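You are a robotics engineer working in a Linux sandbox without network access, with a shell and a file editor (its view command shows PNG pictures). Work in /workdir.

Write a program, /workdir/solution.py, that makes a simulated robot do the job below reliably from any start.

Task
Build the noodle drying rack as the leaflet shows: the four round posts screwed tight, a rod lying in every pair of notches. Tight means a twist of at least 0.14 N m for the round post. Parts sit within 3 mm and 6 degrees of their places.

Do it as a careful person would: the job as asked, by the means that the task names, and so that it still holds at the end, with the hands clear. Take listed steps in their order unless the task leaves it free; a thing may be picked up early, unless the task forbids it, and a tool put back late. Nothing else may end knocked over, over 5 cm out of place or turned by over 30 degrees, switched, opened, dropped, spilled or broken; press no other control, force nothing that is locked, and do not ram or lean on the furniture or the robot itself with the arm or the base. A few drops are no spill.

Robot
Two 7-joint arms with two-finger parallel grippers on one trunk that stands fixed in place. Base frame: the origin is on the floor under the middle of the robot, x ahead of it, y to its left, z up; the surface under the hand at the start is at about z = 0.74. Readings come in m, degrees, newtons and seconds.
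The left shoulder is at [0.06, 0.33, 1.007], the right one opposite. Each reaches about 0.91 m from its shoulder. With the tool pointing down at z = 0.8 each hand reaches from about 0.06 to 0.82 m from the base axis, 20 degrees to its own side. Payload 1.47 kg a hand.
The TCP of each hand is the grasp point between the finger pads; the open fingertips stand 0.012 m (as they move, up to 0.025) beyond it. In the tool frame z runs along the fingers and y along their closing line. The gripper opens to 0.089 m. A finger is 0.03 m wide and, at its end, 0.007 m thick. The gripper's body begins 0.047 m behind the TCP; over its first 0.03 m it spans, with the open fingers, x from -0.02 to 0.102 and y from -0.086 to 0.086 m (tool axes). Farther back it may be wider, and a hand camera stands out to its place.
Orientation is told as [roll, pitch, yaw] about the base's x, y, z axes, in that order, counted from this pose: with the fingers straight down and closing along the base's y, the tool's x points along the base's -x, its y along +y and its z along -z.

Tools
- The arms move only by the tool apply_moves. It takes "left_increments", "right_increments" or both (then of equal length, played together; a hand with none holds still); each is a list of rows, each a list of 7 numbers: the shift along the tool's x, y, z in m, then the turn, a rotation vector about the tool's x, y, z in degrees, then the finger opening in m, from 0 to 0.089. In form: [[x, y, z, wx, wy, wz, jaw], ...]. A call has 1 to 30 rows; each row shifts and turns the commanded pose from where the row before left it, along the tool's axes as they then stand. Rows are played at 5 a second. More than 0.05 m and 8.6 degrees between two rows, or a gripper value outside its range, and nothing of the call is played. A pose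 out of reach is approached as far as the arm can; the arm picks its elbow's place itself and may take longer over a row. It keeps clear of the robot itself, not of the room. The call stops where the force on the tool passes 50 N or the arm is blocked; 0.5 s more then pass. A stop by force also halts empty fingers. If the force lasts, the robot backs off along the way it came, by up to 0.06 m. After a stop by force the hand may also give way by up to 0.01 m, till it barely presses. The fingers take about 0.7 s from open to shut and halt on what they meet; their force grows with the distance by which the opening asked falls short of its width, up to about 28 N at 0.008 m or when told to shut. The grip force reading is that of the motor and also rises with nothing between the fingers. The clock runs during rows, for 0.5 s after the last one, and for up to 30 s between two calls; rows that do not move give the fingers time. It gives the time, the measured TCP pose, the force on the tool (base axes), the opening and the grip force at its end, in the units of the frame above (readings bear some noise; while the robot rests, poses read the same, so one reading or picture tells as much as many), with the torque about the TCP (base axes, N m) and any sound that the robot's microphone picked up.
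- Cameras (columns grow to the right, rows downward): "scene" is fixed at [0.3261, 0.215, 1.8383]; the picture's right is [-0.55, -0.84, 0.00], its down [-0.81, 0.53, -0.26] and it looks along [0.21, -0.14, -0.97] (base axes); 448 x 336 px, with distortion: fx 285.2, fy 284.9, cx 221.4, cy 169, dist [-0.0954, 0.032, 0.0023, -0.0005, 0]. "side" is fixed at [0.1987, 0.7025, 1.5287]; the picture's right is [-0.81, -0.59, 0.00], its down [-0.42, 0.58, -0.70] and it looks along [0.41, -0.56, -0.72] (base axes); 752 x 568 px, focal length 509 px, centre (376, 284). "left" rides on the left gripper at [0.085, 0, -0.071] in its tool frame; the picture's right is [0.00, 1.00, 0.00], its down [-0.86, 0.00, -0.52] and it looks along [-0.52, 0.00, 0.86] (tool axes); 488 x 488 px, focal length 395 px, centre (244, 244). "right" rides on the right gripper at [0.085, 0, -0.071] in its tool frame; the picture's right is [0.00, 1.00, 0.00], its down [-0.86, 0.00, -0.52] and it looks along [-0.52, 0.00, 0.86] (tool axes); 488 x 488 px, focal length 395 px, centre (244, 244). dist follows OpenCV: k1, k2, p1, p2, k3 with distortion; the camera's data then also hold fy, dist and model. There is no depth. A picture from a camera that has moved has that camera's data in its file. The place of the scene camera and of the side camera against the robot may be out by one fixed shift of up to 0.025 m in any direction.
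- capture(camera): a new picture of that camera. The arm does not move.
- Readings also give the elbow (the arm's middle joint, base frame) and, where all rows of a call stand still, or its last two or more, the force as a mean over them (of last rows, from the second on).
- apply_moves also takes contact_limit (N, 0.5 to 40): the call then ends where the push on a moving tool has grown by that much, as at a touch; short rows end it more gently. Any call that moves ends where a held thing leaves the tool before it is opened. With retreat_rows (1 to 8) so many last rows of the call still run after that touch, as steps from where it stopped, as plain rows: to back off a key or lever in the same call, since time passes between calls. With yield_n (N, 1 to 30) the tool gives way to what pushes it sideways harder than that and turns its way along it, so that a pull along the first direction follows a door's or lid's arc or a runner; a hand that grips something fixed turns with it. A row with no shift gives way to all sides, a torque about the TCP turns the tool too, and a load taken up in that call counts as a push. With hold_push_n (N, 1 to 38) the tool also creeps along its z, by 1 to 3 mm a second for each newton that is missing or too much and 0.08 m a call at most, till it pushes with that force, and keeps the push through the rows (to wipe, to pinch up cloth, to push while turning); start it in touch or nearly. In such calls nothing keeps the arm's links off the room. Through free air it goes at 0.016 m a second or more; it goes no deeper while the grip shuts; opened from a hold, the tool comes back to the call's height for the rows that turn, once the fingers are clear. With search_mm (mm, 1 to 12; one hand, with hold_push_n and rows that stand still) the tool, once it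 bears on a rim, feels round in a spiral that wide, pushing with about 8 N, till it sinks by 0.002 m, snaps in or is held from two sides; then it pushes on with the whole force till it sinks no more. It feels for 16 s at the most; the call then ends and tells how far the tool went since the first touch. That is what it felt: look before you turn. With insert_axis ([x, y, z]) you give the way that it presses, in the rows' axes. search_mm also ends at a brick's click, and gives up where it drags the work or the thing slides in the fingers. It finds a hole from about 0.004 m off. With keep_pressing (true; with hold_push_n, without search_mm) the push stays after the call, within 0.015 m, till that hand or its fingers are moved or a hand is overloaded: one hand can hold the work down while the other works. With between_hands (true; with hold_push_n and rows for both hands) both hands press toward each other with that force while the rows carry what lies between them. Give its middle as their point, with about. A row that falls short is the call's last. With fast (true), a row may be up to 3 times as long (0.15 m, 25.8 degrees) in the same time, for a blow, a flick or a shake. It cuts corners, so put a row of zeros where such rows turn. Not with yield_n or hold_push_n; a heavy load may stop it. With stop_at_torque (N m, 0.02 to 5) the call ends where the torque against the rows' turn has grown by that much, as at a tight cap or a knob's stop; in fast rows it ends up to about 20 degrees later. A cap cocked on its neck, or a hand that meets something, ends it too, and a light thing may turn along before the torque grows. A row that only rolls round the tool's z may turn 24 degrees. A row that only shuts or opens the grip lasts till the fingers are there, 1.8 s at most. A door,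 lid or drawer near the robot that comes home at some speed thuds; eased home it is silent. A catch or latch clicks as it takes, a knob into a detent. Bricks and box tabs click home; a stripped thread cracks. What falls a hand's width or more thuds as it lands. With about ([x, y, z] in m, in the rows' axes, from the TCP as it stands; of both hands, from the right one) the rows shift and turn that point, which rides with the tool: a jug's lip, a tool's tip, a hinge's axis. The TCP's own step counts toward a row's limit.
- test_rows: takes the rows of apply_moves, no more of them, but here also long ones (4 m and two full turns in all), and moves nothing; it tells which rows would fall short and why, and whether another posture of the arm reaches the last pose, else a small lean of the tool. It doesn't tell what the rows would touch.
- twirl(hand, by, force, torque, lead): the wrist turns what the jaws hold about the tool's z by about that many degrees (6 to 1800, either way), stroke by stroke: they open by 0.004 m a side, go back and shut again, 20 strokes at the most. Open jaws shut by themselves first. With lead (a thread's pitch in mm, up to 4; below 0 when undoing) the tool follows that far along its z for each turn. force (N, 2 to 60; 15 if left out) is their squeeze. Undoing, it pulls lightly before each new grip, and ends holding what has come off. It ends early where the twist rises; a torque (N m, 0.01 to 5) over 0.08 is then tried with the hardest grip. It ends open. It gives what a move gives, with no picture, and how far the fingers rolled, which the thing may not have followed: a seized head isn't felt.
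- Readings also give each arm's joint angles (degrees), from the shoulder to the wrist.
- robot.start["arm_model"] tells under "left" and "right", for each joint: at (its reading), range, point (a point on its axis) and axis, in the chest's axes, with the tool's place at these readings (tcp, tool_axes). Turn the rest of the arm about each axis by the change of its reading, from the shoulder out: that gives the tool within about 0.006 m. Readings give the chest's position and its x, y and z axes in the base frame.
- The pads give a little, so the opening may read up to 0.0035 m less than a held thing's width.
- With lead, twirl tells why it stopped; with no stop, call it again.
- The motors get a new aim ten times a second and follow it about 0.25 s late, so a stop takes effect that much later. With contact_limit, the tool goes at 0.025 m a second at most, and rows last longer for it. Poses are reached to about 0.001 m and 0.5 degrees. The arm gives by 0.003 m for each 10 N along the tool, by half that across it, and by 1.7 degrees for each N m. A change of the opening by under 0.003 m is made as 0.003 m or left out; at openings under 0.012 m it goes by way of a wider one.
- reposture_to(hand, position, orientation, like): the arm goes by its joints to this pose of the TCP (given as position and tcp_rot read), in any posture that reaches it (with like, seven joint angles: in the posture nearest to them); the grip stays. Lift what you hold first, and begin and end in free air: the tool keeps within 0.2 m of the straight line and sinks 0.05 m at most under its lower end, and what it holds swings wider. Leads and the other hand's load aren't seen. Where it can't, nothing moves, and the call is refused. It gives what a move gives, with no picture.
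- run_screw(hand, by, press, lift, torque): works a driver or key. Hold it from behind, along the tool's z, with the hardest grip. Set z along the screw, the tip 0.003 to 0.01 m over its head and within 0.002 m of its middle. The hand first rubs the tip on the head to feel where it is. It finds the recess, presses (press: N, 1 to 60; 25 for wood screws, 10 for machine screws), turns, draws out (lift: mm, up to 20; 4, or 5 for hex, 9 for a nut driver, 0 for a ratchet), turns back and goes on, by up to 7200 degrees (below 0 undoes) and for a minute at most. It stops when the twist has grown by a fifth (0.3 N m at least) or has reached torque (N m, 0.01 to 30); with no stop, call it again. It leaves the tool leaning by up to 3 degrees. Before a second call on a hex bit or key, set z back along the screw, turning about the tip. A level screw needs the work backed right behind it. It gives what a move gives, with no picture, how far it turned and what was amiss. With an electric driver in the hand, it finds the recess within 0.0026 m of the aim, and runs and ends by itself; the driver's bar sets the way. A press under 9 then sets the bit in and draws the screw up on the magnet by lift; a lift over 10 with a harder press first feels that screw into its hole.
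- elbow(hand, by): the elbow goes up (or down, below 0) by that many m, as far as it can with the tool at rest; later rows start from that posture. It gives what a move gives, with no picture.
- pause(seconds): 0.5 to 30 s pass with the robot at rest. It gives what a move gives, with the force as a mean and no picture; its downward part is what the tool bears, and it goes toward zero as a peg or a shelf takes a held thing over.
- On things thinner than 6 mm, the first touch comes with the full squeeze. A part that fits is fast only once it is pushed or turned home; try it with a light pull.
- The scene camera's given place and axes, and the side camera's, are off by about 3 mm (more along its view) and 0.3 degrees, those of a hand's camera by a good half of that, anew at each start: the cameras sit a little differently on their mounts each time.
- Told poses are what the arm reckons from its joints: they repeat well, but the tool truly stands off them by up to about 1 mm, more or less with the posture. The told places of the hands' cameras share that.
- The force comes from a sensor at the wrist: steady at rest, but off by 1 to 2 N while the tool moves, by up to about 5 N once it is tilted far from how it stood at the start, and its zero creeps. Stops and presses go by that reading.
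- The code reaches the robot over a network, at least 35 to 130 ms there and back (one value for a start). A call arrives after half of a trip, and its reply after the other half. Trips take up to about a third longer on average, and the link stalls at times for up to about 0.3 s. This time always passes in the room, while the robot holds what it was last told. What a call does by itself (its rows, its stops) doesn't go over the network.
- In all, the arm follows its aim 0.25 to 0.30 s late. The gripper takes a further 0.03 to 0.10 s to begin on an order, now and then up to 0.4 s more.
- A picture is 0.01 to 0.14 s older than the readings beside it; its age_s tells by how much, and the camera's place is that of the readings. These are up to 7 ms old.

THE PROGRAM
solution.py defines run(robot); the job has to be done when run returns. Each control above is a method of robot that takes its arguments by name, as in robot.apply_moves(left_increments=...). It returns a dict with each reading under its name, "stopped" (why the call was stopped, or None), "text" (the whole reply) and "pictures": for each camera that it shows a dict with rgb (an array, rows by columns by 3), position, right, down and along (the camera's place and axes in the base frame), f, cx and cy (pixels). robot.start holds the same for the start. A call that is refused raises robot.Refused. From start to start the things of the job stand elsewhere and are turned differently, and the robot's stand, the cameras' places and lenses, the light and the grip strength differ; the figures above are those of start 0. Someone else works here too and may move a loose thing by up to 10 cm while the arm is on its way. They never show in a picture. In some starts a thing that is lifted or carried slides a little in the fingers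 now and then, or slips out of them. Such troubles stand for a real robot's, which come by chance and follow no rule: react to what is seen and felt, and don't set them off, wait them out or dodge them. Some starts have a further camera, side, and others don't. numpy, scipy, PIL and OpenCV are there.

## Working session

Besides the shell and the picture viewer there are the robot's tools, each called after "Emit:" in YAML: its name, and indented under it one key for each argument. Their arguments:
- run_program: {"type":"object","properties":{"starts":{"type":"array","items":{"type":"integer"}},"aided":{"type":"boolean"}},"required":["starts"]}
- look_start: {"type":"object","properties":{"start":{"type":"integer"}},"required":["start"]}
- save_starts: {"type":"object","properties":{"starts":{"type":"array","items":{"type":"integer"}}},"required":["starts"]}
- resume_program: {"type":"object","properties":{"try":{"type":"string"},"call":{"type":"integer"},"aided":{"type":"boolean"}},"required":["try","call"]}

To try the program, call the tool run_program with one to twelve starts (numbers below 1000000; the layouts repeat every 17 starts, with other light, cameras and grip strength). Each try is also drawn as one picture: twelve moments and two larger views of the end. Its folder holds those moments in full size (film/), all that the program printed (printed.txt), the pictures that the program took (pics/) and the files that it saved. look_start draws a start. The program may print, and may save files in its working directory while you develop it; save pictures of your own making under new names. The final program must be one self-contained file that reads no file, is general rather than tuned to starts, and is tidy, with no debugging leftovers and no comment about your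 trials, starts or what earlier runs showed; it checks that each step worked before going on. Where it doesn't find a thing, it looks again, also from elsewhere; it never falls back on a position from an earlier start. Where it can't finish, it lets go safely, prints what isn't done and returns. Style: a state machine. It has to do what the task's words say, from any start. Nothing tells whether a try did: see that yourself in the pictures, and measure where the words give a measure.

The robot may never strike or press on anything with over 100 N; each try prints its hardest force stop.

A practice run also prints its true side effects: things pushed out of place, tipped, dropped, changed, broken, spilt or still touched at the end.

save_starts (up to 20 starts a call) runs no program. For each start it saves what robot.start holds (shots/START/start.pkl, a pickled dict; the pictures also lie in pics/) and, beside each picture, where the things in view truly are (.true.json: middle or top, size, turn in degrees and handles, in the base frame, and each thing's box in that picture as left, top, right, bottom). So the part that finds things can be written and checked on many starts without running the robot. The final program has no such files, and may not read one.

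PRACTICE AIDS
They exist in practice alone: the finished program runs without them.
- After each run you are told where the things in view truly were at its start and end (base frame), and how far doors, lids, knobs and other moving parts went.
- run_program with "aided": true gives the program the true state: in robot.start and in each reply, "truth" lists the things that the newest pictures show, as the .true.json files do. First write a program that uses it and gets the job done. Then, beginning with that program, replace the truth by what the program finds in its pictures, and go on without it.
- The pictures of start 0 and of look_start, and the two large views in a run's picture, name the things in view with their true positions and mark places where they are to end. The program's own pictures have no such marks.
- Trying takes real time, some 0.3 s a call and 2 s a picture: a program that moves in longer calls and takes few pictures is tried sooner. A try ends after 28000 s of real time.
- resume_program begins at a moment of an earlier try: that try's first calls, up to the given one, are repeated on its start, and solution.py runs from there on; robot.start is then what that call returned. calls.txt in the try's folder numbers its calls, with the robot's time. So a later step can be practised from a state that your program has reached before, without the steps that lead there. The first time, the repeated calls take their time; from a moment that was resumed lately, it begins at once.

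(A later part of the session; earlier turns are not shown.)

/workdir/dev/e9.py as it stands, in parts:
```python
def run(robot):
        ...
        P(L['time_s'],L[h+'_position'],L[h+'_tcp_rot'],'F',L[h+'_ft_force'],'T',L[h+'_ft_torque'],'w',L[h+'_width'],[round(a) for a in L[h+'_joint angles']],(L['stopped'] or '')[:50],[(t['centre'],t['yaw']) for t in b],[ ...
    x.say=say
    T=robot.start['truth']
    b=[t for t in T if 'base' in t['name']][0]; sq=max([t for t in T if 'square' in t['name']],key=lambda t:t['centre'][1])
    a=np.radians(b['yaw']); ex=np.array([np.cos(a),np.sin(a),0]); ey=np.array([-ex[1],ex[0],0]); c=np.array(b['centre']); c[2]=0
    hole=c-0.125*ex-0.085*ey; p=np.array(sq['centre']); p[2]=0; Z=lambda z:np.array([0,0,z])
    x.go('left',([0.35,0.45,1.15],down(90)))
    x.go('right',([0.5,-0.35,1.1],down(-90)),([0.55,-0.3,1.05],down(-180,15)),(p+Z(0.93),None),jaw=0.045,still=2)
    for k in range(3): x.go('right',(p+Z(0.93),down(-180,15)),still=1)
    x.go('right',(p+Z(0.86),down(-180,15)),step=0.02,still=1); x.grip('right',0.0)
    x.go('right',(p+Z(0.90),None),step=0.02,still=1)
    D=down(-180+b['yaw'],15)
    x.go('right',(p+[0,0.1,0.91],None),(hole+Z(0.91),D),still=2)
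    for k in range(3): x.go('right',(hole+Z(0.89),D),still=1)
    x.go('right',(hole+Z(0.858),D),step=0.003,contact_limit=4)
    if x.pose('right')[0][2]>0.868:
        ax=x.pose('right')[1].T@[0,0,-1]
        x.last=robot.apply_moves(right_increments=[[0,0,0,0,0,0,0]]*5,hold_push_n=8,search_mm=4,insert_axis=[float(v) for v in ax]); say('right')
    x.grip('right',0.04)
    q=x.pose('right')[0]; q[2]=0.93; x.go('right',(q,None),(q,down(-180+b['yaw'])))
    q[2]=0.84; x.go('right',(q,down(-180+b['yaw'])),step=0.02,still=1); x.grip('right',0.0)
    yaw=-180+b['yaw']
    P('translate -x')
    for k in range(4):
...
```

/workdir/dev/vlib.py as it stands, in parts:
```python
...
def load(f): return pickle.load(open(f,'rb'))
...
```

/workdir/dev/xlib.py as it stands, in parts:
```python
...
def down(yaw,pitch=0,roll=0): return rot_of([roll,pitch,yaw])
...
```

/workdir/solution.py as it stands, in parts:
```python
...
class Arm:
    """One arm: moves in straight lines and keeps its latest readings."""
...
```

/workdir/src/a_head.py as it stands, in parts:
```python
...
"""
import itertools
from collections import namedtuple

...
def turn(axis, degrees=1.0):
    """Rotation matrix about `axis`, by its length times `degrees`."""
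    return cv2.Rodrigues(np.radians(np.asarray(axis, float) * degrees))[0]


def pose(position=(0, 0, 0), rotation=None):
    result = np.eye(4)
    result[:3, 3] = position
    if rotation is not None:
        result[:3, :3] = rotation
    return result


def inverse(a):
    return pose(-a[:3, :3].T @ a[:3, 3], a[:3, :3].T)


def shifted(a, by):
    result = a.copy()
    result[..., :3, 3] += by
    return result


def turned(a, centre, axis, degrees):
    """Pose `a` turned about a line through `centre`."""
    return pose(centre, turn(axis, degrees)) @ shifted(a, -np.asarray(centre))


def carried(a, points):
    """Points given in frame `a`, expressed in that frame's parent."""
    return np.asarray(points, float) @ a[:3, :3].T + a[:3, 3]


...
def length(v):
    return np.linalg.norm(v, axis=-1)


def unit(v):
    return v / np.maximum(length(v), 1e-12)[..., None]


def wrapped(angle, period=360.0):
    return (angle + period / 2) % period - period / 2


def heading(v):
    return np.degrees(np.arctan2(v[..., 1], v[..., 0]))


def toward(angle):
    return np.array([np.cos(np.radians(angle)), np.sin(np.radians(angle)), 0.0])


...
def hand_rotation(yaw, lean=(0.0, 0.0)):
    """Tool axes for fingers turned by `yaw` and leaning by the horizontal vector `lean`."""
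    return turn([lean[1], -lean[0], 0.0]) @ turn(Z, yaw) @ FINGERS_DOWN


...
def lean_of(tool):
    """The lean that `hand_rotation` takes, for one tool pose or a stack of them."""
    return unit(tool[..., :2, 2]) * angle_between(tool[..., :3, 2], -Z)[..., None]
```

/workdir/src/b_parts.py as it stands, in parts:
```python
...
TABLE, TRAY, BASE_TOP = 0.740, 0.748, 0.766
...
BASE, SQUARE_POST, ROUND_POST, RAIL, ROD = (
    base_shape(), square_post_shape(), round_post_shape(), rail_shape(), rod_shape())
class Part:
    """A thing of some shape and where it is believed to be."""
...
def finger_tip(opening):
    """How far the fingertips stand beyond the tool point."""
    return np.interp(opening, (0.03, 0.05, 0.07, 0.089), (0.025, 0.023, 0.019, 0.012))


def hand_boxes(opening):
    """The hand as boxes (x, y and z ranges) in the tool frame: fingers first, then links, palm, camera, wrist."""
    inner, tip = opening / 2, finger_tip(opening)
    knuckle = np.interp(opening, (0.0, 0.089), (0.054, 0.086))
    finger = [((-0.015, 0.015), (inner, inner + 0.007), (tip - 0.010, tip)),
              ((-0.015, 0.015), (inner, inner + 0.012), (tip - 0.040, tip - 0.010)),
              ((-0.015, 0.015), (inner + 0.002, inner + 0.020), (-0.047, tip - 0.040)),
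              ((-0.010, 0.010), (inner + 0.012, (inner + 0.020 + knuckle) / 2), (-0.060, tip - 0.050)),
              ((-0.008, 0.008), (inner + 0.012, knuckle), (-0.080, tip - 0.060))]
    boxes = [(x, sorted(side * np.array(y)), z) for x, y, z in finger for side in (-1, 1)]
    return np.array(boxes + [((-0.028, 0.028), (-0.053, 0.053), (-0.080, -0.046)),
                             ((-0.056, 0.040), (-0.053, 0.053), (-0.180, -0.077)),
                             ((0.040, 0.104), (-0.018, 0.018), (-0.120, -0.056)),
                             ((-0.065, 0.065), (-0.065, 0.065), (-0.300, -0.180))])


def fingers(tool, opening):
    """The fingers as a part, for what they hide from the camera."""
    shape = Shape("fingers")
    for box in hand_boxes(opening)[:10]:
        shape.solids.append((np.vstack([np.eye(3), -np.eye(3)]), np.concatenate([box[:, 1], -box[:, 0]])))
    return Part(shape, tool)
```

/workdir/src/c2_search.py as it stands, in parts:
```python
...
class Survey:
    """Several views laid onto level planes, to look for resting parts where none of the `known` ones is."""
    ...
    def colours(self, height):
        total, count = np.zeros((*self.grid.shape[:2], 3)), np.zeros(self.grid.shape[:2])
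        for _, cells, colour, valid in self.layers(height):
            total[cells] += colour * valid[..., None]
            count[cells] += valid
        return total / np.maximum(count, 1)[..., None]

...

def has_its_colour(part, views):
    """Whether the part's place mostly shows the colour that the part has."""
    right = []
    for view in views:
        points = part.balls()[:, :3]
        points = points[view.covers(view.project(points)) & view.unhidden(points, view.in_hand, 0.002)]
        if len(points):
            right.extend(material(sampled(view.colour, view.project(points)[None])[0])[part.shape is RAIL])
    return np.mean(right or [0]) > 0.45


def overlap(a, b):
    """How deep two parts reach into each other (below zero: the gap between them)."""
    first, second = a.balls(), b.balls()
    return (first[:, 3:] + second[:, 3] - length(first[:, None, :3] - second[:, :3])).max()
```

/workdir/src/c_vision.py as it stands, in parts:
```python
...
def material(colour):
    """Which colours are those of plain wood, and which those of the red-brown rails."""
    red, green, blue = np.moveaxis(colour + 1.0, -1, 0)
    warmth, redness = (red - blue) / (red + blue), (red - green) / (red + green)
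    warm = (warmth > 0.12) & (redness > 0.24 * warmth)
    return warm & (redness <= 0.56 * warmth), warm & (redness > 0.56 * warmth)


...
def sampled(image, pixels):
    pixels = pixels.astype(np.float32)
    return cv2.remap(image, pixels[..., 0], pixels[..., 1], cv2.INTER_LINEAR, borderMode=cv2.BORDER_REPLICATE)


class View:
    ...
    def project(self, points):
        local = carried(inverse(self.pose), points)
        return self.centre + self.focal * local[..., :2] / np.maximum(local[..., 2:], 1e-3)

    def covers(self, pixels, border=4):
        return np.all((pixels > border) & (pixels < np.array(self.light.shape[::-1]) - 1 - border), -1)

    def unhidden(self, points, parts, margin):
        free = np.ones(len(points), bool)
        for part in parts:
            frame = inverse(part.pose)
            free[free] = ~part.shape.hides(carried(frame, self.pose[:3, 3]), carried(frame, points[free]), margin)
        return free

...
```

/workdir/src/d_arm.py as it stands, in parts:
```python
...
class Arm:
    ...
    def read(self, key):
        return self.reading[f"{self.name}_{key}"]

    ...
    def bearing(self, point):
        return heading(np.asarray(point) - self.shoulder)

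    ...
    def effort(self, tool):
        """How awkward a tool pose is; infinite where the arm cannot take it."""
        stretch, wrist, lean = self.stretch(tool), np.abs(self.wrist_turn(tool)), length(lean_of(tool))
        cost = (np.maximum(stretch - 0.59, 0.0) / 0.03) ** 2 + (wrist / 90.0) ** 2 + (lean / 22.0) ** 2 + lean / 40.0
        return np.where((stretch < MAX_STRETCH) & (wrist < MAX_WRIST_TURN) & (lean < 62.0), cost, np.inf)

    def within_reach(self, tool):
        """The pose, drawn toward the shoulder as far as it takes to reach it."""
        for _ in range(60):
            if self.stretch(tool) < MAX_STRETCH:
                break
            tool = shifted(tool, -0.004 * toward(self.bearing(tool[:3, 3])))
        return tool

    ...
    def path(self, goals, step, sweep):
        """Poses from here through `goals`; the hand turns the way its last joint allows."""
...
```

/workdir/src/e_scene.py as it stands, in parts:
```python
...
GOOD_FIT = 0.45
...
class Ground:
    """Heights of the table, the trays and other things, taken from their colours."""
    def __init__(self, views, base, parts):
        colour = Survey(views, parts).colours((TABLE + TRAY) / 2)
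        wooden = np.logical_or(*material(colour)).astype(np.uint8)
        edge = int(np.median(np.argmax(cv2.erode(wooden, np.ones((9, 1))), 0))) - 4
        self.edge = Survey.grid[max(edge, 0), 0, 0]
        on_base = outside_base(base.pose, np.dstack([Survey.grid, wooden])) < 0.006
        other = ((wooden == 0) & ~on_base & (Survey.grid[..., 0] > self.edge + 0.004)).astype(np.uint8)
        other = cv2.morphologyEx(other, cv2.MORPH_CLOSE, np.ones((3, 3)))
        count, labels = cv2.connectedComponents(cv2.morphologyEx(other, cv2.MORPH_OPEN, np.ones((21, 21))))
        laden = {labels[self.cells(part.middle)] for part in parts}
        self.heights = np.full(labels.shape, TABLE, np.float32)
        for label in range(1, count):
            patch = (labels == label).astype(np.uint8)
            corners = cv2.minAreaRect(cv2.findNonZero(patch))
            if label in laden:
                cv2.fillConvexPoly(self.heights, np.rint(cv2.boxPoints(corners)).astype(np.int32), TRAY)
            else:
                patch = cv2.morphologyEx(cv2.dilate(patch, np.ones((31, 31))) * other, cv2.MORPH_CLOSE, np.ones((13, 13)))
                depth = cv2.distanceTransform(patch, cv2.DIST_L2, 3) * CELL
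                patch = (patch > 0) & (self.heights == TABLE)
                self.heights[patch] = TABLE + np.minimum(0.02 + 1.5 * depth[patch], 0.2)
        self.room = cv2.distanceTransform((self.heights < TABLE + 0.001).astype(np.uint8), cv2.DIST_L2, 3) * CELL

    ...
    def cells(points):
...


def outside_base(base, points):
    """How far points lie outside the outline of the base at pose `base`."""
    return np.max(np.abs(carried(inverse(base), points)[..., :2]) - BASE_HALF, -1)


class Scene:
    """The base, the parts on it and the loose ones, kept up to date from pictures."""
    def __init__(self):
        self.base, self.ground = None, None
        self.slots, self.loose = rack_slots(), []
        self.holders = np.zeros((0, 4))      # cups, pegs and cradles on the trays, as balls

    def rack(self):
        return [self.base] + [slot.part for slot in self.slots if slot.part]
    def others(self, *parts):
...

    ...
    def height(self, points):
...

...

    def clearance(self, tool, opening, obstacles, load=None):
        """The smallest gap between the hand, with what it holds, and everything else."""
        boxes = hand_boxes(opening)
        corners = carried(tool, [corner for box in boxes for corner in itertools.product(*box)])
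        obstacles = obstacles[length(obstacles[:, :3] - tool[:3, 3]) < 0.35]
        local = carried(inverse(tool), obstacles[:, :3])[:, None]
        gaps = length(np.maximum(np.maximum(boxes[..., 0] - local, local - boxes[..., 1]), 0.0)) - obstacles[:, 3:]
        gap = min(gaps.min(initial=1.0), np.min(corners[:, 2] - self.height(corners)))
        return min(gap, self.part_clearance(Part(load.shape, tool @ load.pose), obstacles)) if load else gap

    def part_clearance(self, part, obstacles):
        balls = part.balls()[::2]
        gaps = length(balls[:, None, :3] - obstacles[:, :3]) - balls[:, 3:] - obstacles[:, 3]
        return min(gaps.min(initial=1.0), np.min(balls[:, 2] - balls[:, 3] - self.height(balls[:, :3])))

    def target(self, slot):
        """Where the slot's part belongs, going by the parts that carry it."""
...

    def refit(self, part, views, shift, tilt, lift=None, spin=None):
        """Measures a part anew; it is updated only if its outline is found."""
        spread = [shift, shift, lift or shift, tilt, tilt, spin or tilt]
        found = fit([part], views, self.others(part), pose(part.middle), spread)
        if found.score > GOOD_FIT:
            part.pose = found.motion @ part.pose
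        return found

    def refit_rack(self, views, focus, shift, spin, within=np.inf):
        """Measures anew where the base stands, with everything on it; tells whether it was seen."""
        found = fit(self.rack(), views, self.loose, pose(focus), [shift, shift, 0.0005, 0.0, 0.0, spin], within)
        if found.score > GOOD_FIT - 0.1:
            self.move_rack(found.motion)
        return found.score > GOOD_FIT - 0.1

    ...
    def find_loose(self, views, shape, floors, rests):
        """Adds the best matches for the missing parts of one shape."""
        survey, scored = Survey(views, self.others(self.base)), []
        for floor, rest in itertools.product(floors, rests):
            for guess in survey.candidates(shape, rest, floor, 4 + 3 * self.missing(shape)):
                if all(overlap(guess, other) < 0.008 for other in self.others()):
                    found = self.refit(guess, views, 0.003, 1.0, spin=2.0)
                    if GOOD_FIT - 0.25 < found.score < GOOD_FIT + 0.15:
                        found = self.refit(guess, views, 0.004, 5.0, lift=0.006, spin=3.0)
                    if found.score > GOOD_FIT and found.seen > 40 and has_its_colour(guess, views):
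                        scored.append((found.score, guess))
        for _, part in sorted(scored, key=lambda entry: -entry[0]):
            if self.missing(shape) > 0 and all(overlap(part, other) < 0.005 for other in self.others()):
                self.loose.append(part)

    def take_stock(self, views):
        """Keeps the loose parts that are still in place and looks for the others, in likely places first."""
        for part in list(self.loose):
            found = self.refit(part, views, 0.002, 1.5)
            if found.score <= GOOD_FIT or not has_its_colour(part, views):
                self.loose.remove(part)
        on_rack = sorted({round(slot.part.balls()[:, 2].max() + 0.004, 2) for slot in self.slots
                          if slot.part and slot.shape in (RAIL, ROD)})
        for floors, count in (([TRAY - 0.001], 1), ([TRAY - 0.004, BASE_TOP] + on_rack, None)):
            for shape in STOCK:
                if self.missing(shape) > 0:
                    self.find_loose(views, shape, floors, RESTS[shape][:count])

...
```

```bash
cd /workdir; python3 - <<'E'
s=open('src/e_scene.py').read()
s=s.replace("""        colour = Survey(views, parts).colours((TABLE + TRAY) / 2)
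""","""        parts = [part for part in parts if np.min(part.balls() @ (0, 0, 1, -1)) > (TABLE + TRAY) / 2]
        colour = Survey(views, parts).colours((TABLE + TRAY) / 2)
""")
s=s.replace("""        self.holders = np.zeros((0, 4))      # cups, pegs and cradles on the trays, as balls
""","""        self.holders = np.zeros((0, 4))      # cups, pegs and cradles on the trays, as balls
        self.mirages = []                    # matches that a closer look did not bear out
""")
old=s[s.index("    def clearance("):s.index("    def part_clearance(")]
new='''    def headroom(self, tool, opening):
        """How far the hand stays above the ground."""
        corners = carried(tool, hand_corners(opening))
        return np.min(corners[:, 2] - self.height(corners))

    def clearance(self, tool, opening, obstacles, load=None):
        """The smallest gap between the hand, with what it holds, and everything else; the ground may come closer."""
        gap = min(hand_gap(hand_boxes(opening), tool, obstacles), self.headroom(tool, opening) + 0.003)
        return min(gap, self.part_clearance(Part(load.shape, tool @ load.pose), obstacles)) if load else gap

'''
s=s.replace(old,new)
old=s[s.index("    def refit(self"):s.index("    def refit_rack(")]
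new='''    def refit(self, part, views, spread):
        """Measures a part anew, given the spread along and about its own axes; it is updated only if found."""
        found = fit([part], views, self.others(part), pose(part.middle, part.pose[:3, :3]), spread)
        if found.score > GOOD_FIT:
            part.pose = found.motion @ part.pose
        return found

    def locate(self, part, views, shift, tilt):
        """Like refit, but it searches more widely where the first match is a poor one; returns the score."""
        roll = 0.0 if part.shape in (ROUND_POST, ROD) else tilt
        spreads = [[shift] * 3 + [tilt, tilt, roll], [0.0005, 0.0005, 0.008, 0, 0, 0],
                   [1.5 * shift] * 3 + [3 * tilt, 3 * tilt, 6 * roll], [0.001] * 3 + [1.0, 1.0, roll]]
        best = Fit(np.eye(4), 0.0, 0, None)
        for stage, spread in enumerate(spreads):
            if stage == 0 or stage == 1 and part.shape is ROD or stage > 1 and 0.2 < best.score < 0.66:
                trial = Part(part.shape, best.motion @ part.pose)
                found = fit([trial], views, self.others(part), pose(trial.middle, trial.pose[:3, :3]), spread)
                if found.score > best.score and found.seen > 30:
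                    best = found._replace(motion=found.motion @ best.motion)
        moved = Part(part.shape, best.motion @ part.pose)
        if best.score < GOOD_FIT or not has_its_colour(moved, views, self.others(part)):
            return 0.0
        part.pose = moved.pose
        return best.score

'''
s=s.replace(old,new)
old=s[s.index("                    found = self.refit(guess, views, 0.003"):s.index("        for _, part in sorted(scored")]
new='''                    score = self.locate(guess, views, 0.003, 1.5)
                    doubted = any(length(guess.middle - mirage.middle) < 0.008 for mirage in self.mirages)
                    if score > GOOD_FIT + 0.15 * doubted:
                        scored.append((score, guess))
'''
s=s.replace(old,new)
old=s[s.index("        for part in list(self.loose):"):s.index("        on_rack = sorted(")]
new='''        self.loose = [part for part in self.loose if self.locate(part, views, 0.002, 1.0)]
'''
s=s.replace(old,new)
open('src/e_scene.py','w').write(s)

s=open('src/c2_search.py').read()
old=s[s.index("def has_its_colour"):s.index("def overlap")]
new='''def has_its_colour(part, views, others):
    """Whether the part's place mostly shows the colour that the part has."""
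    right = []
    for view in views:
        balls = part.balls()[part.shape.balls[:, 3] > 0.005]
        points = balls[:, :3] + balls[:, 3:] * unit(view.pose[:3, 3] - balls[:, :3])
        points = points[view.covers(view.project(points))]
        points = points[view.unhidden(points, view.in_hand + others, 0.002)]
        if len(points):
            right.extend(material(sampled(view.colour, view.project(points)[None])[0])[part.shape is RAIL])
    return np.mean(right or [0]) > COLT


'''
s=s.replace(old,new).replace("COLT","0.6")
open('src/c2_search.py','w').write(s)

s=open('src/b_parts.py').read()
s=s.replace("def hand_boxes(opening):","@functools.lru_cache(maxsize=64)\ndef hand_boxes(opening):")
s=s.replace('''def fingers(tool, opening):''','''@functools.lru_cache(maxsize=64)
def hand_corners(opening):
    return np.array([corner for box in hand_boxes(opening) for corner in itertools.product(*box)])


def hand_gap(boxes, tool, balls):
    """The smallest gap between some of the hand's boxes and any of the balls."""
    balls = balls[length(balls[:, :3] - carried(tool, (0, 0, -0.1))) < 0.25]
    local = carried(inverse(tool), balls[:, :3])[:, None]
    gaps = length(np.maximum(np.maximum(boxes[..., 0] - local, local - boxes[..., 1]), 0.0)) - balls[:, 3:]
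    return gaps.min(initial=1.0)


def fingers(tool, opening):''')
open('src/b_parts.py','w').write(s)
s=open('src/a_head.py').read()
s=s.replace("import itertools\n","import functools\nimport itertools\n")
open('src/a_head.py','w').write(s)
E
python3 dev/t6.py 1 2 4 5 7 9 10 14 15 16
```

```text
1 48.8s edge 0.446 miss [0, 0, 0, 0] bas:1/74 rai:1/80 rai:1/78 rai:1/78 rod:1/83 rod:1/82 rod:1/81 rod:1/80 rod:1/80 rod:1/78 rod:1/76 rod:32/73 rou:1/81 rou:1/81 rou:1/79 rou:1/81 squ:1/75 squ:2/68 squ:2/69 squ:4/49 rai:2/77 
2 28.3s edge 0.446 miss [0, 0, 0, 0] bas:4/66 rai:1/77 rai:1/75 rai:1/75 rai:1/74 rod:2/70 rod:2/68 rod:2/68 rod:1/65 rod:2/64 rod:2/62 rod:2/62 rod:31/60 rou:1/80 rou:1/76 rou:1/76 rou:1/77 squ:2/73 squ:1/70 squ:2/73 squ:2/68 
4 27.4s edge 0.298 miss [0, 0, 0, 0] bas:2/77 rai:1/74 rai:1/74 rai:1/74 rai:1/72 rod:2/71 rod:1/69 rod:31/67 rod:1/67 rod:2/67 rod:1/67 rod:1/67 rod:1/65 rou:1/80 rou:1/80 rou:1/78 rou:1/72 squ:1/64 squ:1/64 squ:2/63 squ:1/63 
5 57.3s edge 0.346 miss [0, 0, 0, 0] bas:3/64 rai:1/75 rai:0/74 rai:1/74 rod:0/65 rod:0/60 rod:1/60 rod:32/59 rod:1/59 rod:0/58 rod:1/58 rou:1/82 rou:1/79 rou:1/79 rou:1/76 squ:1/68 squ:1/67 squ:1/68 squ:1/71 rai:2/77 rod:1/56 
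7 31.3s edge 0.396 miss [0, 0, 0, 0] bas:3/76 rai:1/76 rai:1/74 rai:1/73 rai:1/72 rod:0/67 rod:1/66 rod:1/62 rod:1/62 rod:0/61 rod:0/61 rod:1/60 rod:32/59 rou:2/78 rou:2/77 rou:2/77 rou:1/76 squ:2/68 squ:2/69 squ:2/67 squ:1/61 
9 29.2s edge 0.446 miss [0, 0, 0, 0] bas:2/55 rai:3/80 rai:3/79 rai:1/77 rai:2/76 rod:1/66 rod:1/65 rod:1/60 rod:1/59 rod:1/59 rod:1/56 rod:1/54 rod:32/51 rou:2/84 rou:3/86 rou:2/80 rou:3/79 squ:2/75 squ:3/74 squ:3/68 squ:3/65 
10 29.1s edge 0.446 miss [0, 0, 0, 0] bas:1/60 rai:2/76 rai:1/75 rai:2/74 rai:2/69 rod:1/61 rod:1/59 rod:2/57 rod:1/57 rod:33/56 rod:1/56 rod:1/52 rod:1/50 rou:1/79 rou:1/77 rou:2/74 rou:1/72 squ:2/72 squ:2/69 squ:1/65 squ:1/65 
14 27.1s edge 0.446 miss [0, 0, 0, 0] bas:2/67 rai:2/76 rai:3/76 rai:2/75 rai:2/65 rod:1/75 rod:1/73 rod:1/73 rod:1/72 rod:1/68 rod:1/67 rod:1/67 rod:33/61 rou:2/84 rou:2/80 rou:2/67 rou:2/66 squ:3/70 squ:3/69 squ:2/64 squ:2/62 
15 31.9s edge 0.396 miss [0, 0, 0, 0] bas:1/59 rai:1/66 rai:1/65 rai:1/64 rai:1/64 rod:1/64 rod:1/64 rod:1/62 rod:1/60 rod:1/60 rod:1/58 rod:1/58 rod:63/55 rou:1/70 rou:1/69 rou:1/64 rou:2/59 squ:1/55 squ:2/56 squ:1/56 squ:2/55 
16 26.3s edge 0.446 miss [0, 0, 0, 0] bas:2/65 rai:2/81 rai:2/81 rai:2/79 rai:2/78 rod:1/77 rod:2/77 rod:1/76 rod:1/73 rod:1/73 rod:1/72 rod:1/71 rod:33/70 rou:1/85 rou:1/85 rou:2/84 rou:1/82 squ:1/74 squ:1/73 squ:2/70 squ:1/69 
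```

```bash
cd /workdir; python3 - <<'E'
s=open('src/e_scene.py').read()
old=s[s.index("    def locate("):s.index("        moved = Part(part.shape, best.motion")]
new='''    def locate(self, part, views, shift, tilt):
        """Like refit, but it searches on where the match is a poor one; returns the score, or 0 if not found."""
        roll = 0.0 if part.shape in (ROUND_POST, ROD) else tilt
        vaguest = [0.002, 0.002, 0.0005, 0, 0, 12.0] if part.shape is SQUARE_POST else [0.0005, 0.0005, 0.008, 0, 0, 0]
        best = Fit(np.eye(4), 0.0, 0, None)
        for stage, spread in enumerate(([shift] * 3 + [tilt, tilt, roll], vaguest,
                                        [1.5 * shift] * 3 + [3 * tilt, 3 * tilt, 6 * roll], [0.001] * 3 + [1.0, 1.0, roll])):
            if stage == 0 or stage == 1 and part.shape is ROD or 0.2 < best.score < 0.66:
                trial = Part(part.shape, best.motion @ part.pose)
                found = fit([trial], views, self.others(part), pose(trial.middle, trial.pose[:3, :3]), spread)
                if found.score > best.score and found.seen > 30:
                    best = found._replace(motion=found.motion @ best.motion)
'''
s=s.replace(old,new)
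open('src/e_scene.py','w').write(s)
E
cat > src/f_plan.py <<'E'


# ---------------------------------------------------------------- planning

PAD = 0.011             # how far the fingertips reach past the line along which they hold a part
LIFT = 0.035            # the straight way up that frees a part from what holds it
TILTS = (0, 8, -8, 15, -15, 22, -22, 30, -30, 38, -38, 46, -46)

# How a part is held: its width, the opening to approach with, points to hold it by (best first),
# the steps in which the fingers can go round it, and the turns that leave it looking the same.
Handling = namedtuple("Handling", "width opening holds roll_step symmetries")
Plan = namedtuple("Plan", "arm part grip opening goal cost")


def symmetries(roll_step, flips):
    return np.array([pose(rotation=turn(X, flip) @ turn(Z, roll)) for flip in flips for roll in range(0, 360, roll_step)])


POST_HOLDS = [(0, 0, POST - 0.016), (0, 0, POST - 0.028), (0, 0, POST - 0.042)]
HANDLING = {
    SQUARE_POST: Handling(0.022, 0.037, POST_HOLDS, 90, symmetries(90, [0])),
    ROUND_POST: Handling(0.022, 0.037, POST_HOLDS, 15, symmetries(15, [0])),
    RAIL: Handling(0.022, 0.035, [(0.0125, 0, z) for z in (0, 0.034, -0.034)], 90, symmetries(360, [0, 180])),
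    ROD: Handling(0.012, 0.021, [(0, 0, z) for z in (0, 0.025, -0.025, 0.05, -0.05, 0.075, -0.075)], 15,
                  symmetries(15, [0, 180]))}


def grasps(scene, part, pad=PAD):
    """Tool poses that hold the part with the fingertips clear of the ground, and a cost for each."""
    handling = HANDLING[part.shape]
    first_roll = heading(part.pose[2, :2]) + 90.0 if handling.roll_step < 90 else 0.0
    tools, costs = [], []
    for roll in range(0, 360, handling.roll_step):
        closing = part.pose[:3, :3] @ toward(first_roll + roll)
        if abs(closing[2]) > (0.3 if handling.roll_step < 90 else 0.72):
            continue
        for tilt, (rank, hold) in itertools.product(TILTS, enumerate(handling.holds)):
            along = turn(closing, tilt) @ unit(closing * closing[2] - Z)
            tool = pose(carried(part.pose, hold) - (finger_tip(0.0) - pad) * along,
                        np.column_stack([np.cross(closing, along), closing, along]))
            back = max(0.002 - scene.headroom(tool, handling.opening), 0.0) / max(-along[2], 0.1)
            slant = abs(along @ part.pose[:3, 2])
            if (pad - back) * np.sqrt(max(1 - slant ** 2, 0.0)) + 0.015 * slant > min(pad, 0.004) and back < 0.015:
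                tools.append(shifted(tool, -back * along))
                costs.append(0.3 * rank + 30.0 * back)
    return np.reshape(tools, (-1, 4, 4)), np.array(costs)


def strain(arm, tools):
    return np.maximum(arm.effort(tools), arm.effort(shifted(tools, LIFT * Z)))


def access(scene, tool, opening, obstacles):
    """The clearance of a hand that comes straight down to `tool`."""
    return min(scene.clearance(shifted(tool, height * Z), opening, obstacles) for height in (0.0, 0.02, 0.05))


def plans(scene, arms, parts, goals, pad=PAD):
    """Ways to bring one of `parts` to one of the poses `goals`, roomy and easy ones first."""
    tables, totals = [], []
    for part in parts:
        tools, costs = grasps(scene, part, pad)
        for order, arm in enumerate(arms):
            cost = costs + strain(arm, tools) + 0.3 * order + 1.5 * length(part.middle - goals[:, :3, 3]).min()
            picks = tools[np.isfinite(cost)]
            places = goals @ (inverse(part.pose) @ picks)[:, None]
            total = cost[np.isfinite(cost), None] + strain(arm, places)
            tables += [(arm, part, picks, places, *index) for index in np.argwhere(np.isfinite(total))]
            totals += total[np.isfinite(total)].tolist()
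    obstacles = {part: scene.obstacles(part) for part in parts}

    @functools.lru_cache(maxsize=None)
    def room_to_pick(part, tool):
        tool, opening = np.frombuffer(tool).reshape(4, 4), HANDLING[part.shape].opening
        return min(access(scene, tool, opening, obstacles[part]), hand_gap(hand_boxes(opening)[10:], tool, part.balls()))

    order, tight = np.argsort(totals), []
    for tried, index in enumerate(order):
        arm, part, picks, places, pick, place = tables[index]
        opening = HANDLING[part.shape].opening
        room = room_to_pick(part, picks[pick].tobytes())
        if room > 0.0005:
            room = min(room, access(scene, places[pick, place], opening, obstacles[part]))
            plan = Plan(arm, part, inverse(picks[pick]) @ part.pose, opening, goals[place], totals[index])
            if room > 0.003:
                yield plan
            elif room > 0.0005:
                tight.append(plan)
            if tight and totals[index] > tight[0].cost + 2.0:
                yield tight.pop(0)
    yield from tight
E
cat > dev/p1.py <<'E'
exec(open('/workdir/dev/vlib.py').read())
SH={s.name:s for s in (BASE,SQUARE_POST,ROUND_POST,RAIL,ROD)}
class FakeRobot: start={'left_width':0.089,'right_width':0.089}
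def scene_of(s):
    b,L,h,g=load('dev/scenes.pkl')[s]; sc=Scene(); sc.base=Part(BASE,b); sc.loose=[Part(SH[n],p) for n,p in L]; sc.holders=h
    sc.ground=Ground.__new__(Ground); sc.ground.__dict__=g; return sc
arms=[Arm(FakeRobot,'right'),Arm(FakeRobot,'left')]
if __name__=='__main__' and sys.argv[0].endswith('p1.py'):
  for s in [int(a) for a in sys.argv[1:]]:
    sc=scene_of(s); t=time.time(); out=''
    for sl in sc.slots:
        parts=[p for p in sc.loose if p.shape is sl.shape]
        pl=next(plans(sc,arms,parts,sc.target(sl)@HANDLING[sl.shape].symmetries),None)
        if pl is None: out+=' %d:NONE'%sl.step; sl.part=Part(sl.shape,sc.target(sl)); continue
        out+=' %d:%s%.0f/%.0f(%.1f)'%(sl.step,pl.arm.name[0],length(lean_of(pl.part.pose@inverse(pl.grip))),length(lean_of(pl.goal@inverse(pl.grip))),pl.cost)
        sc.loose.remove(pl.part); pl.part.pose=pl.goal; sl.part=pl.part
    print(s,'%.0fs'%(time.time()-t),out,flush=True)
E
python3 dev/p1.py 1 2 4 5 7 9 10 14 15 16
```

```text
1 3s  2:r38/38(10.8) 2:r15/15(2.6) 2:r15/15(3.5) 2:r15/15(3.7) 3:r22/22(6.8) 3:r0/0(0.7) 4:l8/8(1.4) 4:l8/8(1.7) 4:l8/8(2.1) 4:l8/8(2.4) 5:r38/38(8.9) 5:r15/15(2.8) 5:r8/8(1.4) 5:r8/8(1.3) 6:r38/38(11.8) 6:NONE 7:l8/8(2.7) 7:l8/8(3.0) 7:l8/8(3.4) 7:l8/17(3.7)
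2 3s  2:r15/15(2.2) 2:r15/15(2.5) 2:r22/22(5.1) 2:r30/30(7.1) 3:r0/0(1.1) 3:NONE 4:r17/8(3.4) 4:l8/17(2.9) 4:l8/17(2.3) 4:l0/15(1.8) 5:r8/8(1.0) 5:r8/8(1.3) 5:r30/30(6.5) 5:r30/30(8.7) 6:r0/0(1.3) 6:NONE 7:l8/31(5.1) 7:l8/31(4.4) 7:l8/17(3.6) 7:l8/17(2.8)
4 3s  2:r0/0(0.6) 2:r0/0(0.9) 2:r8/8(1.3) 2:r22/22(5.7) 3:r0/0(0.8) 3:l1/0(1.7) 4:l0/0(1.0) 4:l0/0(0.9) 4:l0/0(0.9) 4:l0/0(0.9) 5:r0/0(0.4) 5:r0/0(0.6) 5:r15/15(2.2) 5:r30/30(6.2) 6:r0/0(0.9) 6:r38/38(11.9) 7:l0/0(1.2) 7:l0/0(1.2) 7:l0/0(1.2) 7:l0/0(1.2)
5 3s  2:r0/0(0.3) 2:r0/0(0.6) 2:r8/8(2.3) 2:r0/1(1.1) 3:r0/0(0.3) 3:r0/0(0.9) 4:l0/0(1.7) 4:l0/0(1.2) 4:l0/0(1.2) 4:l0/0(1.2) 5:r0/0(0.2) 5:r0/0(0.4) 5:r15/15(2.7) 5:r0/0(0.9) 6:r2/0(0.6) 6:NONE 7:l0/15(2.2) 7:l0/15(2.2) 7:l0/0(1.8) 7:l17/8(3.5)
7 3s  2:r15/15(3.2) 2:r8/7(1.2) 2:NONE 2:r22/22(5.7) 3:r0/0(1.1) 3:l8/8(2.7) 4:l0/15(2.2) 4:l0/0(1.6) 4:l0/0(1.4) 4:l0/0(1.4) 5:r22/22(3.9) 5:r0/0(0.4) 5:l46/46(13.4) 5:r22/22(5.7) 6:r8/8(2.1) 6:r46/46(15.3) 7:l0/15(2.7) 7:l0/15(2.4) 7:l0/15(2.5) 7:l17/8(3.5)
9 3s  2:r15/15(2.4) 2:r15/15(2.8) 2:r22/22(3.6) 2:r38/38(10.0) 3:r0/0(0.8) 3:NONE 4:l8/17(2.3) 4:l8/8(2.2) 4:l8/8(1.6) 4:l0/0(1.4) 5:r8/8(1.0) 5:r8/8(1.3) 5:r22/22(4.5) 5:r38/38(9.6) 6:r0/0(0.9) 6:NONE 7:l8/17(3.6) 7:l8/17(3.1) 7:l8/17(2.6) 7:l8/17(2.5)
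10 3s  2:r22/22(3.5) 2:r15/15(2.3) 2:NONE 2:r22/22(4.5) 3:r1/0(1.0) 3:l22/22(7.1) 4:l8/17(3.2) 4:l0/15(2.1) 4:l0/15(2.1) 4:l0/0(1.4) 5:r22/22(4.3) 5:r8/8(0.9) 5:NONE 5:r22/22(4.2) 6:r8/8(1.9) 6:r38/38(11.4) 7:l0/30(4.1) 7:l8/17(3.7) 7:l0/15(2.5) 7:l0/15(2.4)
14 3s  2:r22/22(4.5) 2:r15/15(2.2) 2:NONE 2:r15/15(2.8) 3:r8/8(1.4) 3:l8/8(3.7) 4:l8/17(3.0) 4:l0/15(2.1) 4:l0/15(1.9) 4:l0/0(1.5) 5:r30/30(6.0) 5:r8/8(1.0) 5:r46/46(14.0) 5:r15/15(3.3) 6:r8/8(2.4) 6:r30/30(8.0) 7:l0/30(4.2) 7:l8/17(3.7) 7:l8/17(2.8) 7:l0/15(2.2)
15 3s  2:r8/7(0.8) 2:r8/8(1.2) 2:r30/30(7.4) 2:r8/7(1.7) 3:r1/0(0.4) 3:r8/8(2.9) 4:l0/15(2.0) 4:l0/15(2.0) 4:l0/0(1.4) 4:l0/0(1.2) 5:r15/14(1.8) 5:r0/0(0.4) 5:r30/30(7.2) 5:r8/8(1.6) 6:r1/0(0.6) 6:r15/15(4.6) 7:l8/17(3.5) 7:l0/15(2.5) 7:l0/15(2.3) 7:NONE
16 3s  2:r15/15(2.2) 2:r15/15(2.5) 2:r22/22(4.7) 2:r30/30(6.5) 3:r0/0(1.2) 3:NONE 4:r17/8(2.9) 4:l8/17(2.9) 4:l0/15(2.3) 4:l0/15(1.8) 5:r8/8(1.0) 5:r0/0(1.2) 5:r30/30(6.3) 5:r30/30(7.6) 6:r0/0(1.3) 6:NONE 7:l8/31(5.1) 7:l8/31(4.4) 7:l8/17(3.5) 7:l8/17(2.7)
```

```bash
cd /workdir; python3 - <<'E'
s=open('src/f_plan.py').read()
s=s.replace("""            cost = costs + strain(arm, tools) + 0.3 * order + 1.5 * length(part.middle - goals[:, :3, 3]).min()
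""","""            cost = costs + strain(arm, tools) + 0.3 * order + 1.5 * apart + 25.0 * min(apart, 0.12)
""")
s=s.replace("""        tools, costs = grasps(scene, part, pad)
        for order""","""        tools, costs = grasps(scene, part, pad)
        apart = max(outside_base(scene.base.pose, part.balls()[:, :3]).min(), 0.0)      # the rack soon shuts in near parts
        for order""")
s+='''

def route(scene, arm, goal, step):
    """Poses from here to `goal`, by the lowest way over the things in between."""
    start, obstacles = arm.pose, scene.obstacles()
    opening = round(arm.read("width"), 3)
    wanted = min(0.015, *(scene.clearance(end, opening, obstacles, arm.load) - 0.002 for end in (start, goal)))
    best, best_gap = None, -np.inf
    for height in (0.0, *np.arange(max(start[2, 3], goal[2, 3]), 1.2, 0.025)):
        corners = [shifted(end, (height - end[2, 3]) * Z) for end in (start, goal) if height > end[2, 3] + 0.002]
        poses = arm.path([corner for corner in corners for _ in range(2)] + [goal], step, 7.5)
        poses = [arm.within_reach(tool) for tool in poses[:-1]] + [goal]
        gap = min(scene.clearance(tool, opening, obstacles, arm.load) for tool in poses)
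        if gap > best_gap + 0.001:
            best, best_gap = poses, gap
        if gap > wanted:
            break
    return best


def strokes(scene, arm, post):
    """The tool poses of the longest easy stroke that screws the standing round post down."""
    hold, obstacles = carried(post.pose, POST_HOLDS[0]), scene.obstacles(post)
    opening, outward = HANDLING[ROUND_POST].opening, arm.bearing(hold)
    best, best_merit = [], -np.inf
    for lean in TILTS[:1] + TILTS[1::2]:
        rotation = hand_rotation(180.0 + outward, lean * toward(outward))
        middle = pose(hold - (finger_tip(0.0) - PAD) * rotation[:, 2], rotation)

        def usable(tool):
            return np.isfinite(arm.effort(shifted(tool, 0.015 * Z))) and scene.clearance(tool, opening, obstacles) > 0.003

        halves = [list(itertools.takewhile(usable, (turned(middle, hold, Z, way * angle) for angle in range(first, 101, 8))))
                  for way, first in ((1, 0), (-1, 8))]
        stroke = halves[0][::-1] + halves[1] if halves[0] else []
        if len(stroke) > 3 and len(stroke) - 0.45 * lean > best_merit:
            best, best_merit = stroke, len(stroke) - 0.45 * lean
    return best


PUSH_OPENING = 0.07
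Push = namedtuple("Push", "arm tools base")


def awkwardness(scene, arms, bases):
    """For each pose of the base, how hard its top places are for the arms that have the parts at hand."""
    total = np.zeros(len(bases))
    for slot in scene.slots[10:]:
        stock = [part.middle for part in scene.loose if part.shape is slot.shape] or [scene.base.middle]
        arm = min(arms, key=lambda arm: length(arm.shoulder - np.mean(stock, 0)))
        tools, costs = grasps(scene, Part(slot.shape, scene.base.pose @ slot.place))
        tools = bases[:, None] @ (inverse(scene.base.pose) @ tools[costs < 0.2])
        total += np.minimum(strain(arm, tools).min(1), 25.0)
    return total


def base_room(scene, base):
    """The margin that the base at this pose keeps from the table's edge, the trays and loose parts."""
    rim = carried(base, BASE.edges[:, 0])
    parts = np.vstack([part.balls() for part in scene.loose] + [[0, 0, 0, 0]])
    return min(rim[:, 0].min() - scene.ground.edge + 0.015, scene.ground.room[Ground.cells(rim)].min() - 0.012,
               np.min(outside_base(base, parts[:, :3]) - parts[:, 3]) - 0.025)


def pushes(scene, arms):
    """Ways to slide the base, with two fingertips on one side, to where the rack is easier to build."""
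    base, slides = scene.base.pose, []
    room = min(base_room(scene, base) - 0.001, 0.0)
    for side, slant, distance, spin in itertools.product(range(4), (-18, -9, 0, 9, 18), np.arange(0.02, 0.13, 0.01),
                                                         (-14, -7, 0, 7, 14)):
        depth, width = np.roll(BASE_HALF, side)
        inward, along = base[:3, :3] @ toward(90 * side), base[:3, :3] @ toward(90 * side + 90)
        # where on that side a push gives this motion, for a plate that rubs evenly all over
        offset = -(0.1 ** 2 * np.radians(spin) / distance + depth * toward(slant)[1]) / toward(slant)[0]
        steps = [turned(shifted(base, share * distance * turn(Z, slant + share * spin / 2) @ inward),
                        base[:3, 3] + share * distance * turn(Z, slant + share * spin / 2) @ inward, Z, share * spin)
                 for share in np.linspace(0.0, 1.0, 5)]
        if abs(offset) < width - 0.055 and all(base_room(scene, step) > room for step in steps[:0:-1]):
            slides.append((base[:3, 3] - depth * inward + offset * along, inward, steps, 10 * distance + 0.03 * abs(spin)))
    costs = awkwardness(scene, arms, np.array([slide[2][-1] for slide in slides] + [base]))
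    costs[:-1] += [slide[3] + 5.0 for slide in slides]
    obstacles = scene.obstacles()
    for index in itertools.takewhile(lambda index: index < len(slides), np.argsort(costs)):
        contact, inward, steps, _ = slides[index]
        for lean, arm, flip in itertools.product((0, 10, 18, 25, 32), arms, (0, 180)):
            rotation = hand_rotation(heading(inward) + flip, -lean * inward)
            low = max(scene.height(contact - 0.03 * inward), TABLE) + 0.006
            corner = contact - (BASE_TOP - low) * (np.tan(np.radians(lean)) * inward + Z)
            tool = pose(corner - finger_tip(PUSH_OPENING) * rotation[:, 2] - 0.015 * (turn(np.cross(Z, inward), lean) @ inward),
                        rotation)
            tools = [shifted(tool, -0.014 * inward)] + [step @ inverse(base) @ tool for step in steps]
            if np.isfinite(strain(arm, np.array(tools))).all() and access(scene, tools[0], PUSH_OPENING, obstacles) > 0.004 \\
                    and all(hand_gap(hand_boxes(PUSH_OPENING), tool, obstacles) > 0.004 for tool in tools):
                yield Push(arm, tools, steps[-1])
                break
'''
open('src/f_plan.py','w').write(s)
s=open('dev/p1.py').read()
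s=s.replace("    for sl in sc.slots:","""    for k in range(3):
        pu=next(pushes(sc,arms),None)
        if not pu: break
        out+=' PUSH %s lean %.0f d=%s rot %.0f (%.0f>%.0f)'%(pu.arm.name,length(lean_of(pu.tools[0])),np.round((pu.base-sc.base.pose)[:2,3],3),wrapped(heading(pu.base[:3,0])-heading(sc.base.pose[:3,0])),*awkwardness(sc,arms,np.array([sc.base.pose,pu.base])))
        sc.base.pose=pu.base
    out+=' %.0fs\\n   '%(time.time()-t)
    for sl in sc.slots:""")
s=s.replace("sl.part=pl.part\n","sl.part=pl.part\n        if sl.shape is ROUND_POST: st=strokes(sc,pl.arm,pl.part); out+='[%d@%.0f]'%(len(st)*8-8,length(lean_of(st[0])) if st else -1)\n")
s=s.replace("(%.1f)'%(sl.step","'%(sl.step").replace(",pl.cost)",")")
open('dev/p1.py','w').write(s)
E
python3 dev/p1.py 1 2 4 5 7 9 10 14 15 16
```

```text
1 7s  PUSH right lean 32 d=[-0.056  0.022] rot 7 (20>12) 3s
    2:r22/22 2:r15/15 2:r15/15 2:r15/15 3:r15/15 3:r0/0 4:l0/0 4:l0/0 4:l0/0 4:l0/0 5:r30/30[80@30] 5:r15/15[128@8] 5:r8/8[192@0] 5:r8/8[192@0] 6:r30/30 6:NONE 7:l0/0 7:l8/8 7:l8/8 7:l8/17
2 9s  PUSH right lean 0 d=[-0.031  0.063] rot -14 (44>37) PUSH left lean 32 d=[-0.057 -0.02 ] rot 0 (37>13) 5s
    2:r15/15 2:r15/15 2:r15/15 2:r22/22 3:r0/0 3:r15/15 4:l0/0 4:l0/0 4:l0/0 4:l0/0 5:r8/8[192@0] 5:r8/8[192@0] 5:r15/15[144@15] 5:r22/22[96@30] 6:r0/0 6:r38/38 7:l0/15 7:l0/15 7:l8/8 7:l0/0
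4 7s  PUSH left lean 0 d=[-0.074 -0.03 ] rot -14 (11>2) 4s
    2:r0/0 2:r0/0 2:r0/0 2:r8/8 3:r0/0 3:r1/0 4:l0/0 4:l0/0 4:l0/0 4:l0/0 5:r0/0[192@0] 5:r0/0[192@0] 5:r0/0[192@0] 5:r15/15[128@15] 6:r0/0 6:r8/8 7:l0/0 7:l0/0 7:l0/0 7:l0/0
5 5s  1s
    2:r0/0 2:r0/0 2:r8/8 2:r0/1 3:r0/0 3:r0/0 4:l0/15 4:l0/0 4:l0/0 4:l0/0 5:r0/0[192@0] 5:r0/0[192@0] 5:r15/15[128@15] 5:r0/0[192@0] 6:r2/0 6:NONE 7:l0/15 7:l0/15 7:l0/0 7:l0/0
7 7s  PUSH left lean 18 d=[-0.118 -0.023] rot 7 (61>8) 3s
    2:r8/8 2:r8/8 2:r30/29 2:r8/7 3:r0/0 3:r8/8 4:l0/0 4:l0/0 4:l0/0 4:l0/0 5:r8/8[192@0] 5:r0/0[192@0] 5:r30/30[80@30] 5:r8/8[192@0] 6:r1/0 6:r15/15 7:l0/0 7:l0/0 7:l0/0 7:l0/0
9 7s  PUSH right lean 32 d=[-0.05   0.007] rot -14 (38>11) 3s
    2:r15/15 2:r15/15 2:r15/15 2:r30/30 3:r0/0 3:r15/15 4:l0/0 4:l0/0 4:l0/0 4:l0/0 5:r8/8[192@0] 5:r8/8[192@0] 5:r8/8[160@8] 5:r30/30[80@30] 6:r0/0 6:r23/25 7:l8/8 7:l8/8 7:l8/8 7:l8/8
10 8s  PUSH left lean 32 d=[-0.12  -0.004] rot 7 (47>8) 3s
    2:r15/15 2:r15/15 2:r22/22 2:r15/15 3:r1/0 3:r8/8 4:l0/0 4:l0/0 4:l0/0 4:l0/0 5:r8/8[192@0] 5:r8/8[192@0] 5:r22/22[112@38] 5:r8/8[192@0] 6:r0/0 6:r15/15 7:l0/15 7:l0/0 7:l0/0 7:l0/1
14 10s  PUSH left lean 32 d=[-0.046 -0.02 ] rot -7 (27>18) PUSH left lean 25 d=[-0.1   -0.003] rot 0 (18>6) 6s
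    2:r15/15 2:r15/15 2:r22/22 2:r15/15 3:r1/0 3:r8/8 4:l0/0 4:l0/0 4:l0/0 4:l0/0 5:r8/8[192@0] 5:r8/8[192@0] 5:r22/22[96@22] 5:r8/8[192@0] 6:r0/0 6:r8/8 7:l0/15 7:l0/0 7:l0/0 7:l0/0
15 7s  PUSH right lean 25 d=[-0.119 -0.019] rot 0 (14>3) 3s
    2:r8/7 2:r8/8 2:r8/8 2:r8/7 3:r1/0 3:r0/0 4:l0/0 4:l0/0 4:l0/0 4:l0/0 5:r1/1[192@0] 5:r0/0[192@0] 5:r15/15[128@8] 5:r0/0[192@0] 6:r1/0 6:r1/0 7:l0/0 7:l0/0 7:l0/0 7:l15/0
16 10s  PUSH right lean 0 d=[-0.037  0.071] rot -14 (43>35) PUSH left lean 32 d=[-0.038 -0.012] rot -7 (35>12) 6s
    2:r15/15 2:r15/15 2:r15/15 2:r22/22 3:r0/0 3:r15/15 4:l0/0 4:l0/0 4:l0/0 4:l0/0 5:r8/8[192@0] 5:r0/0[192@0] 5:r15/15[128@8] 5:r30/30[80@30] 6:r1/0 6:r30/30 7:l0/15 7:l8/8 7:l8/8 7:l0/0
```

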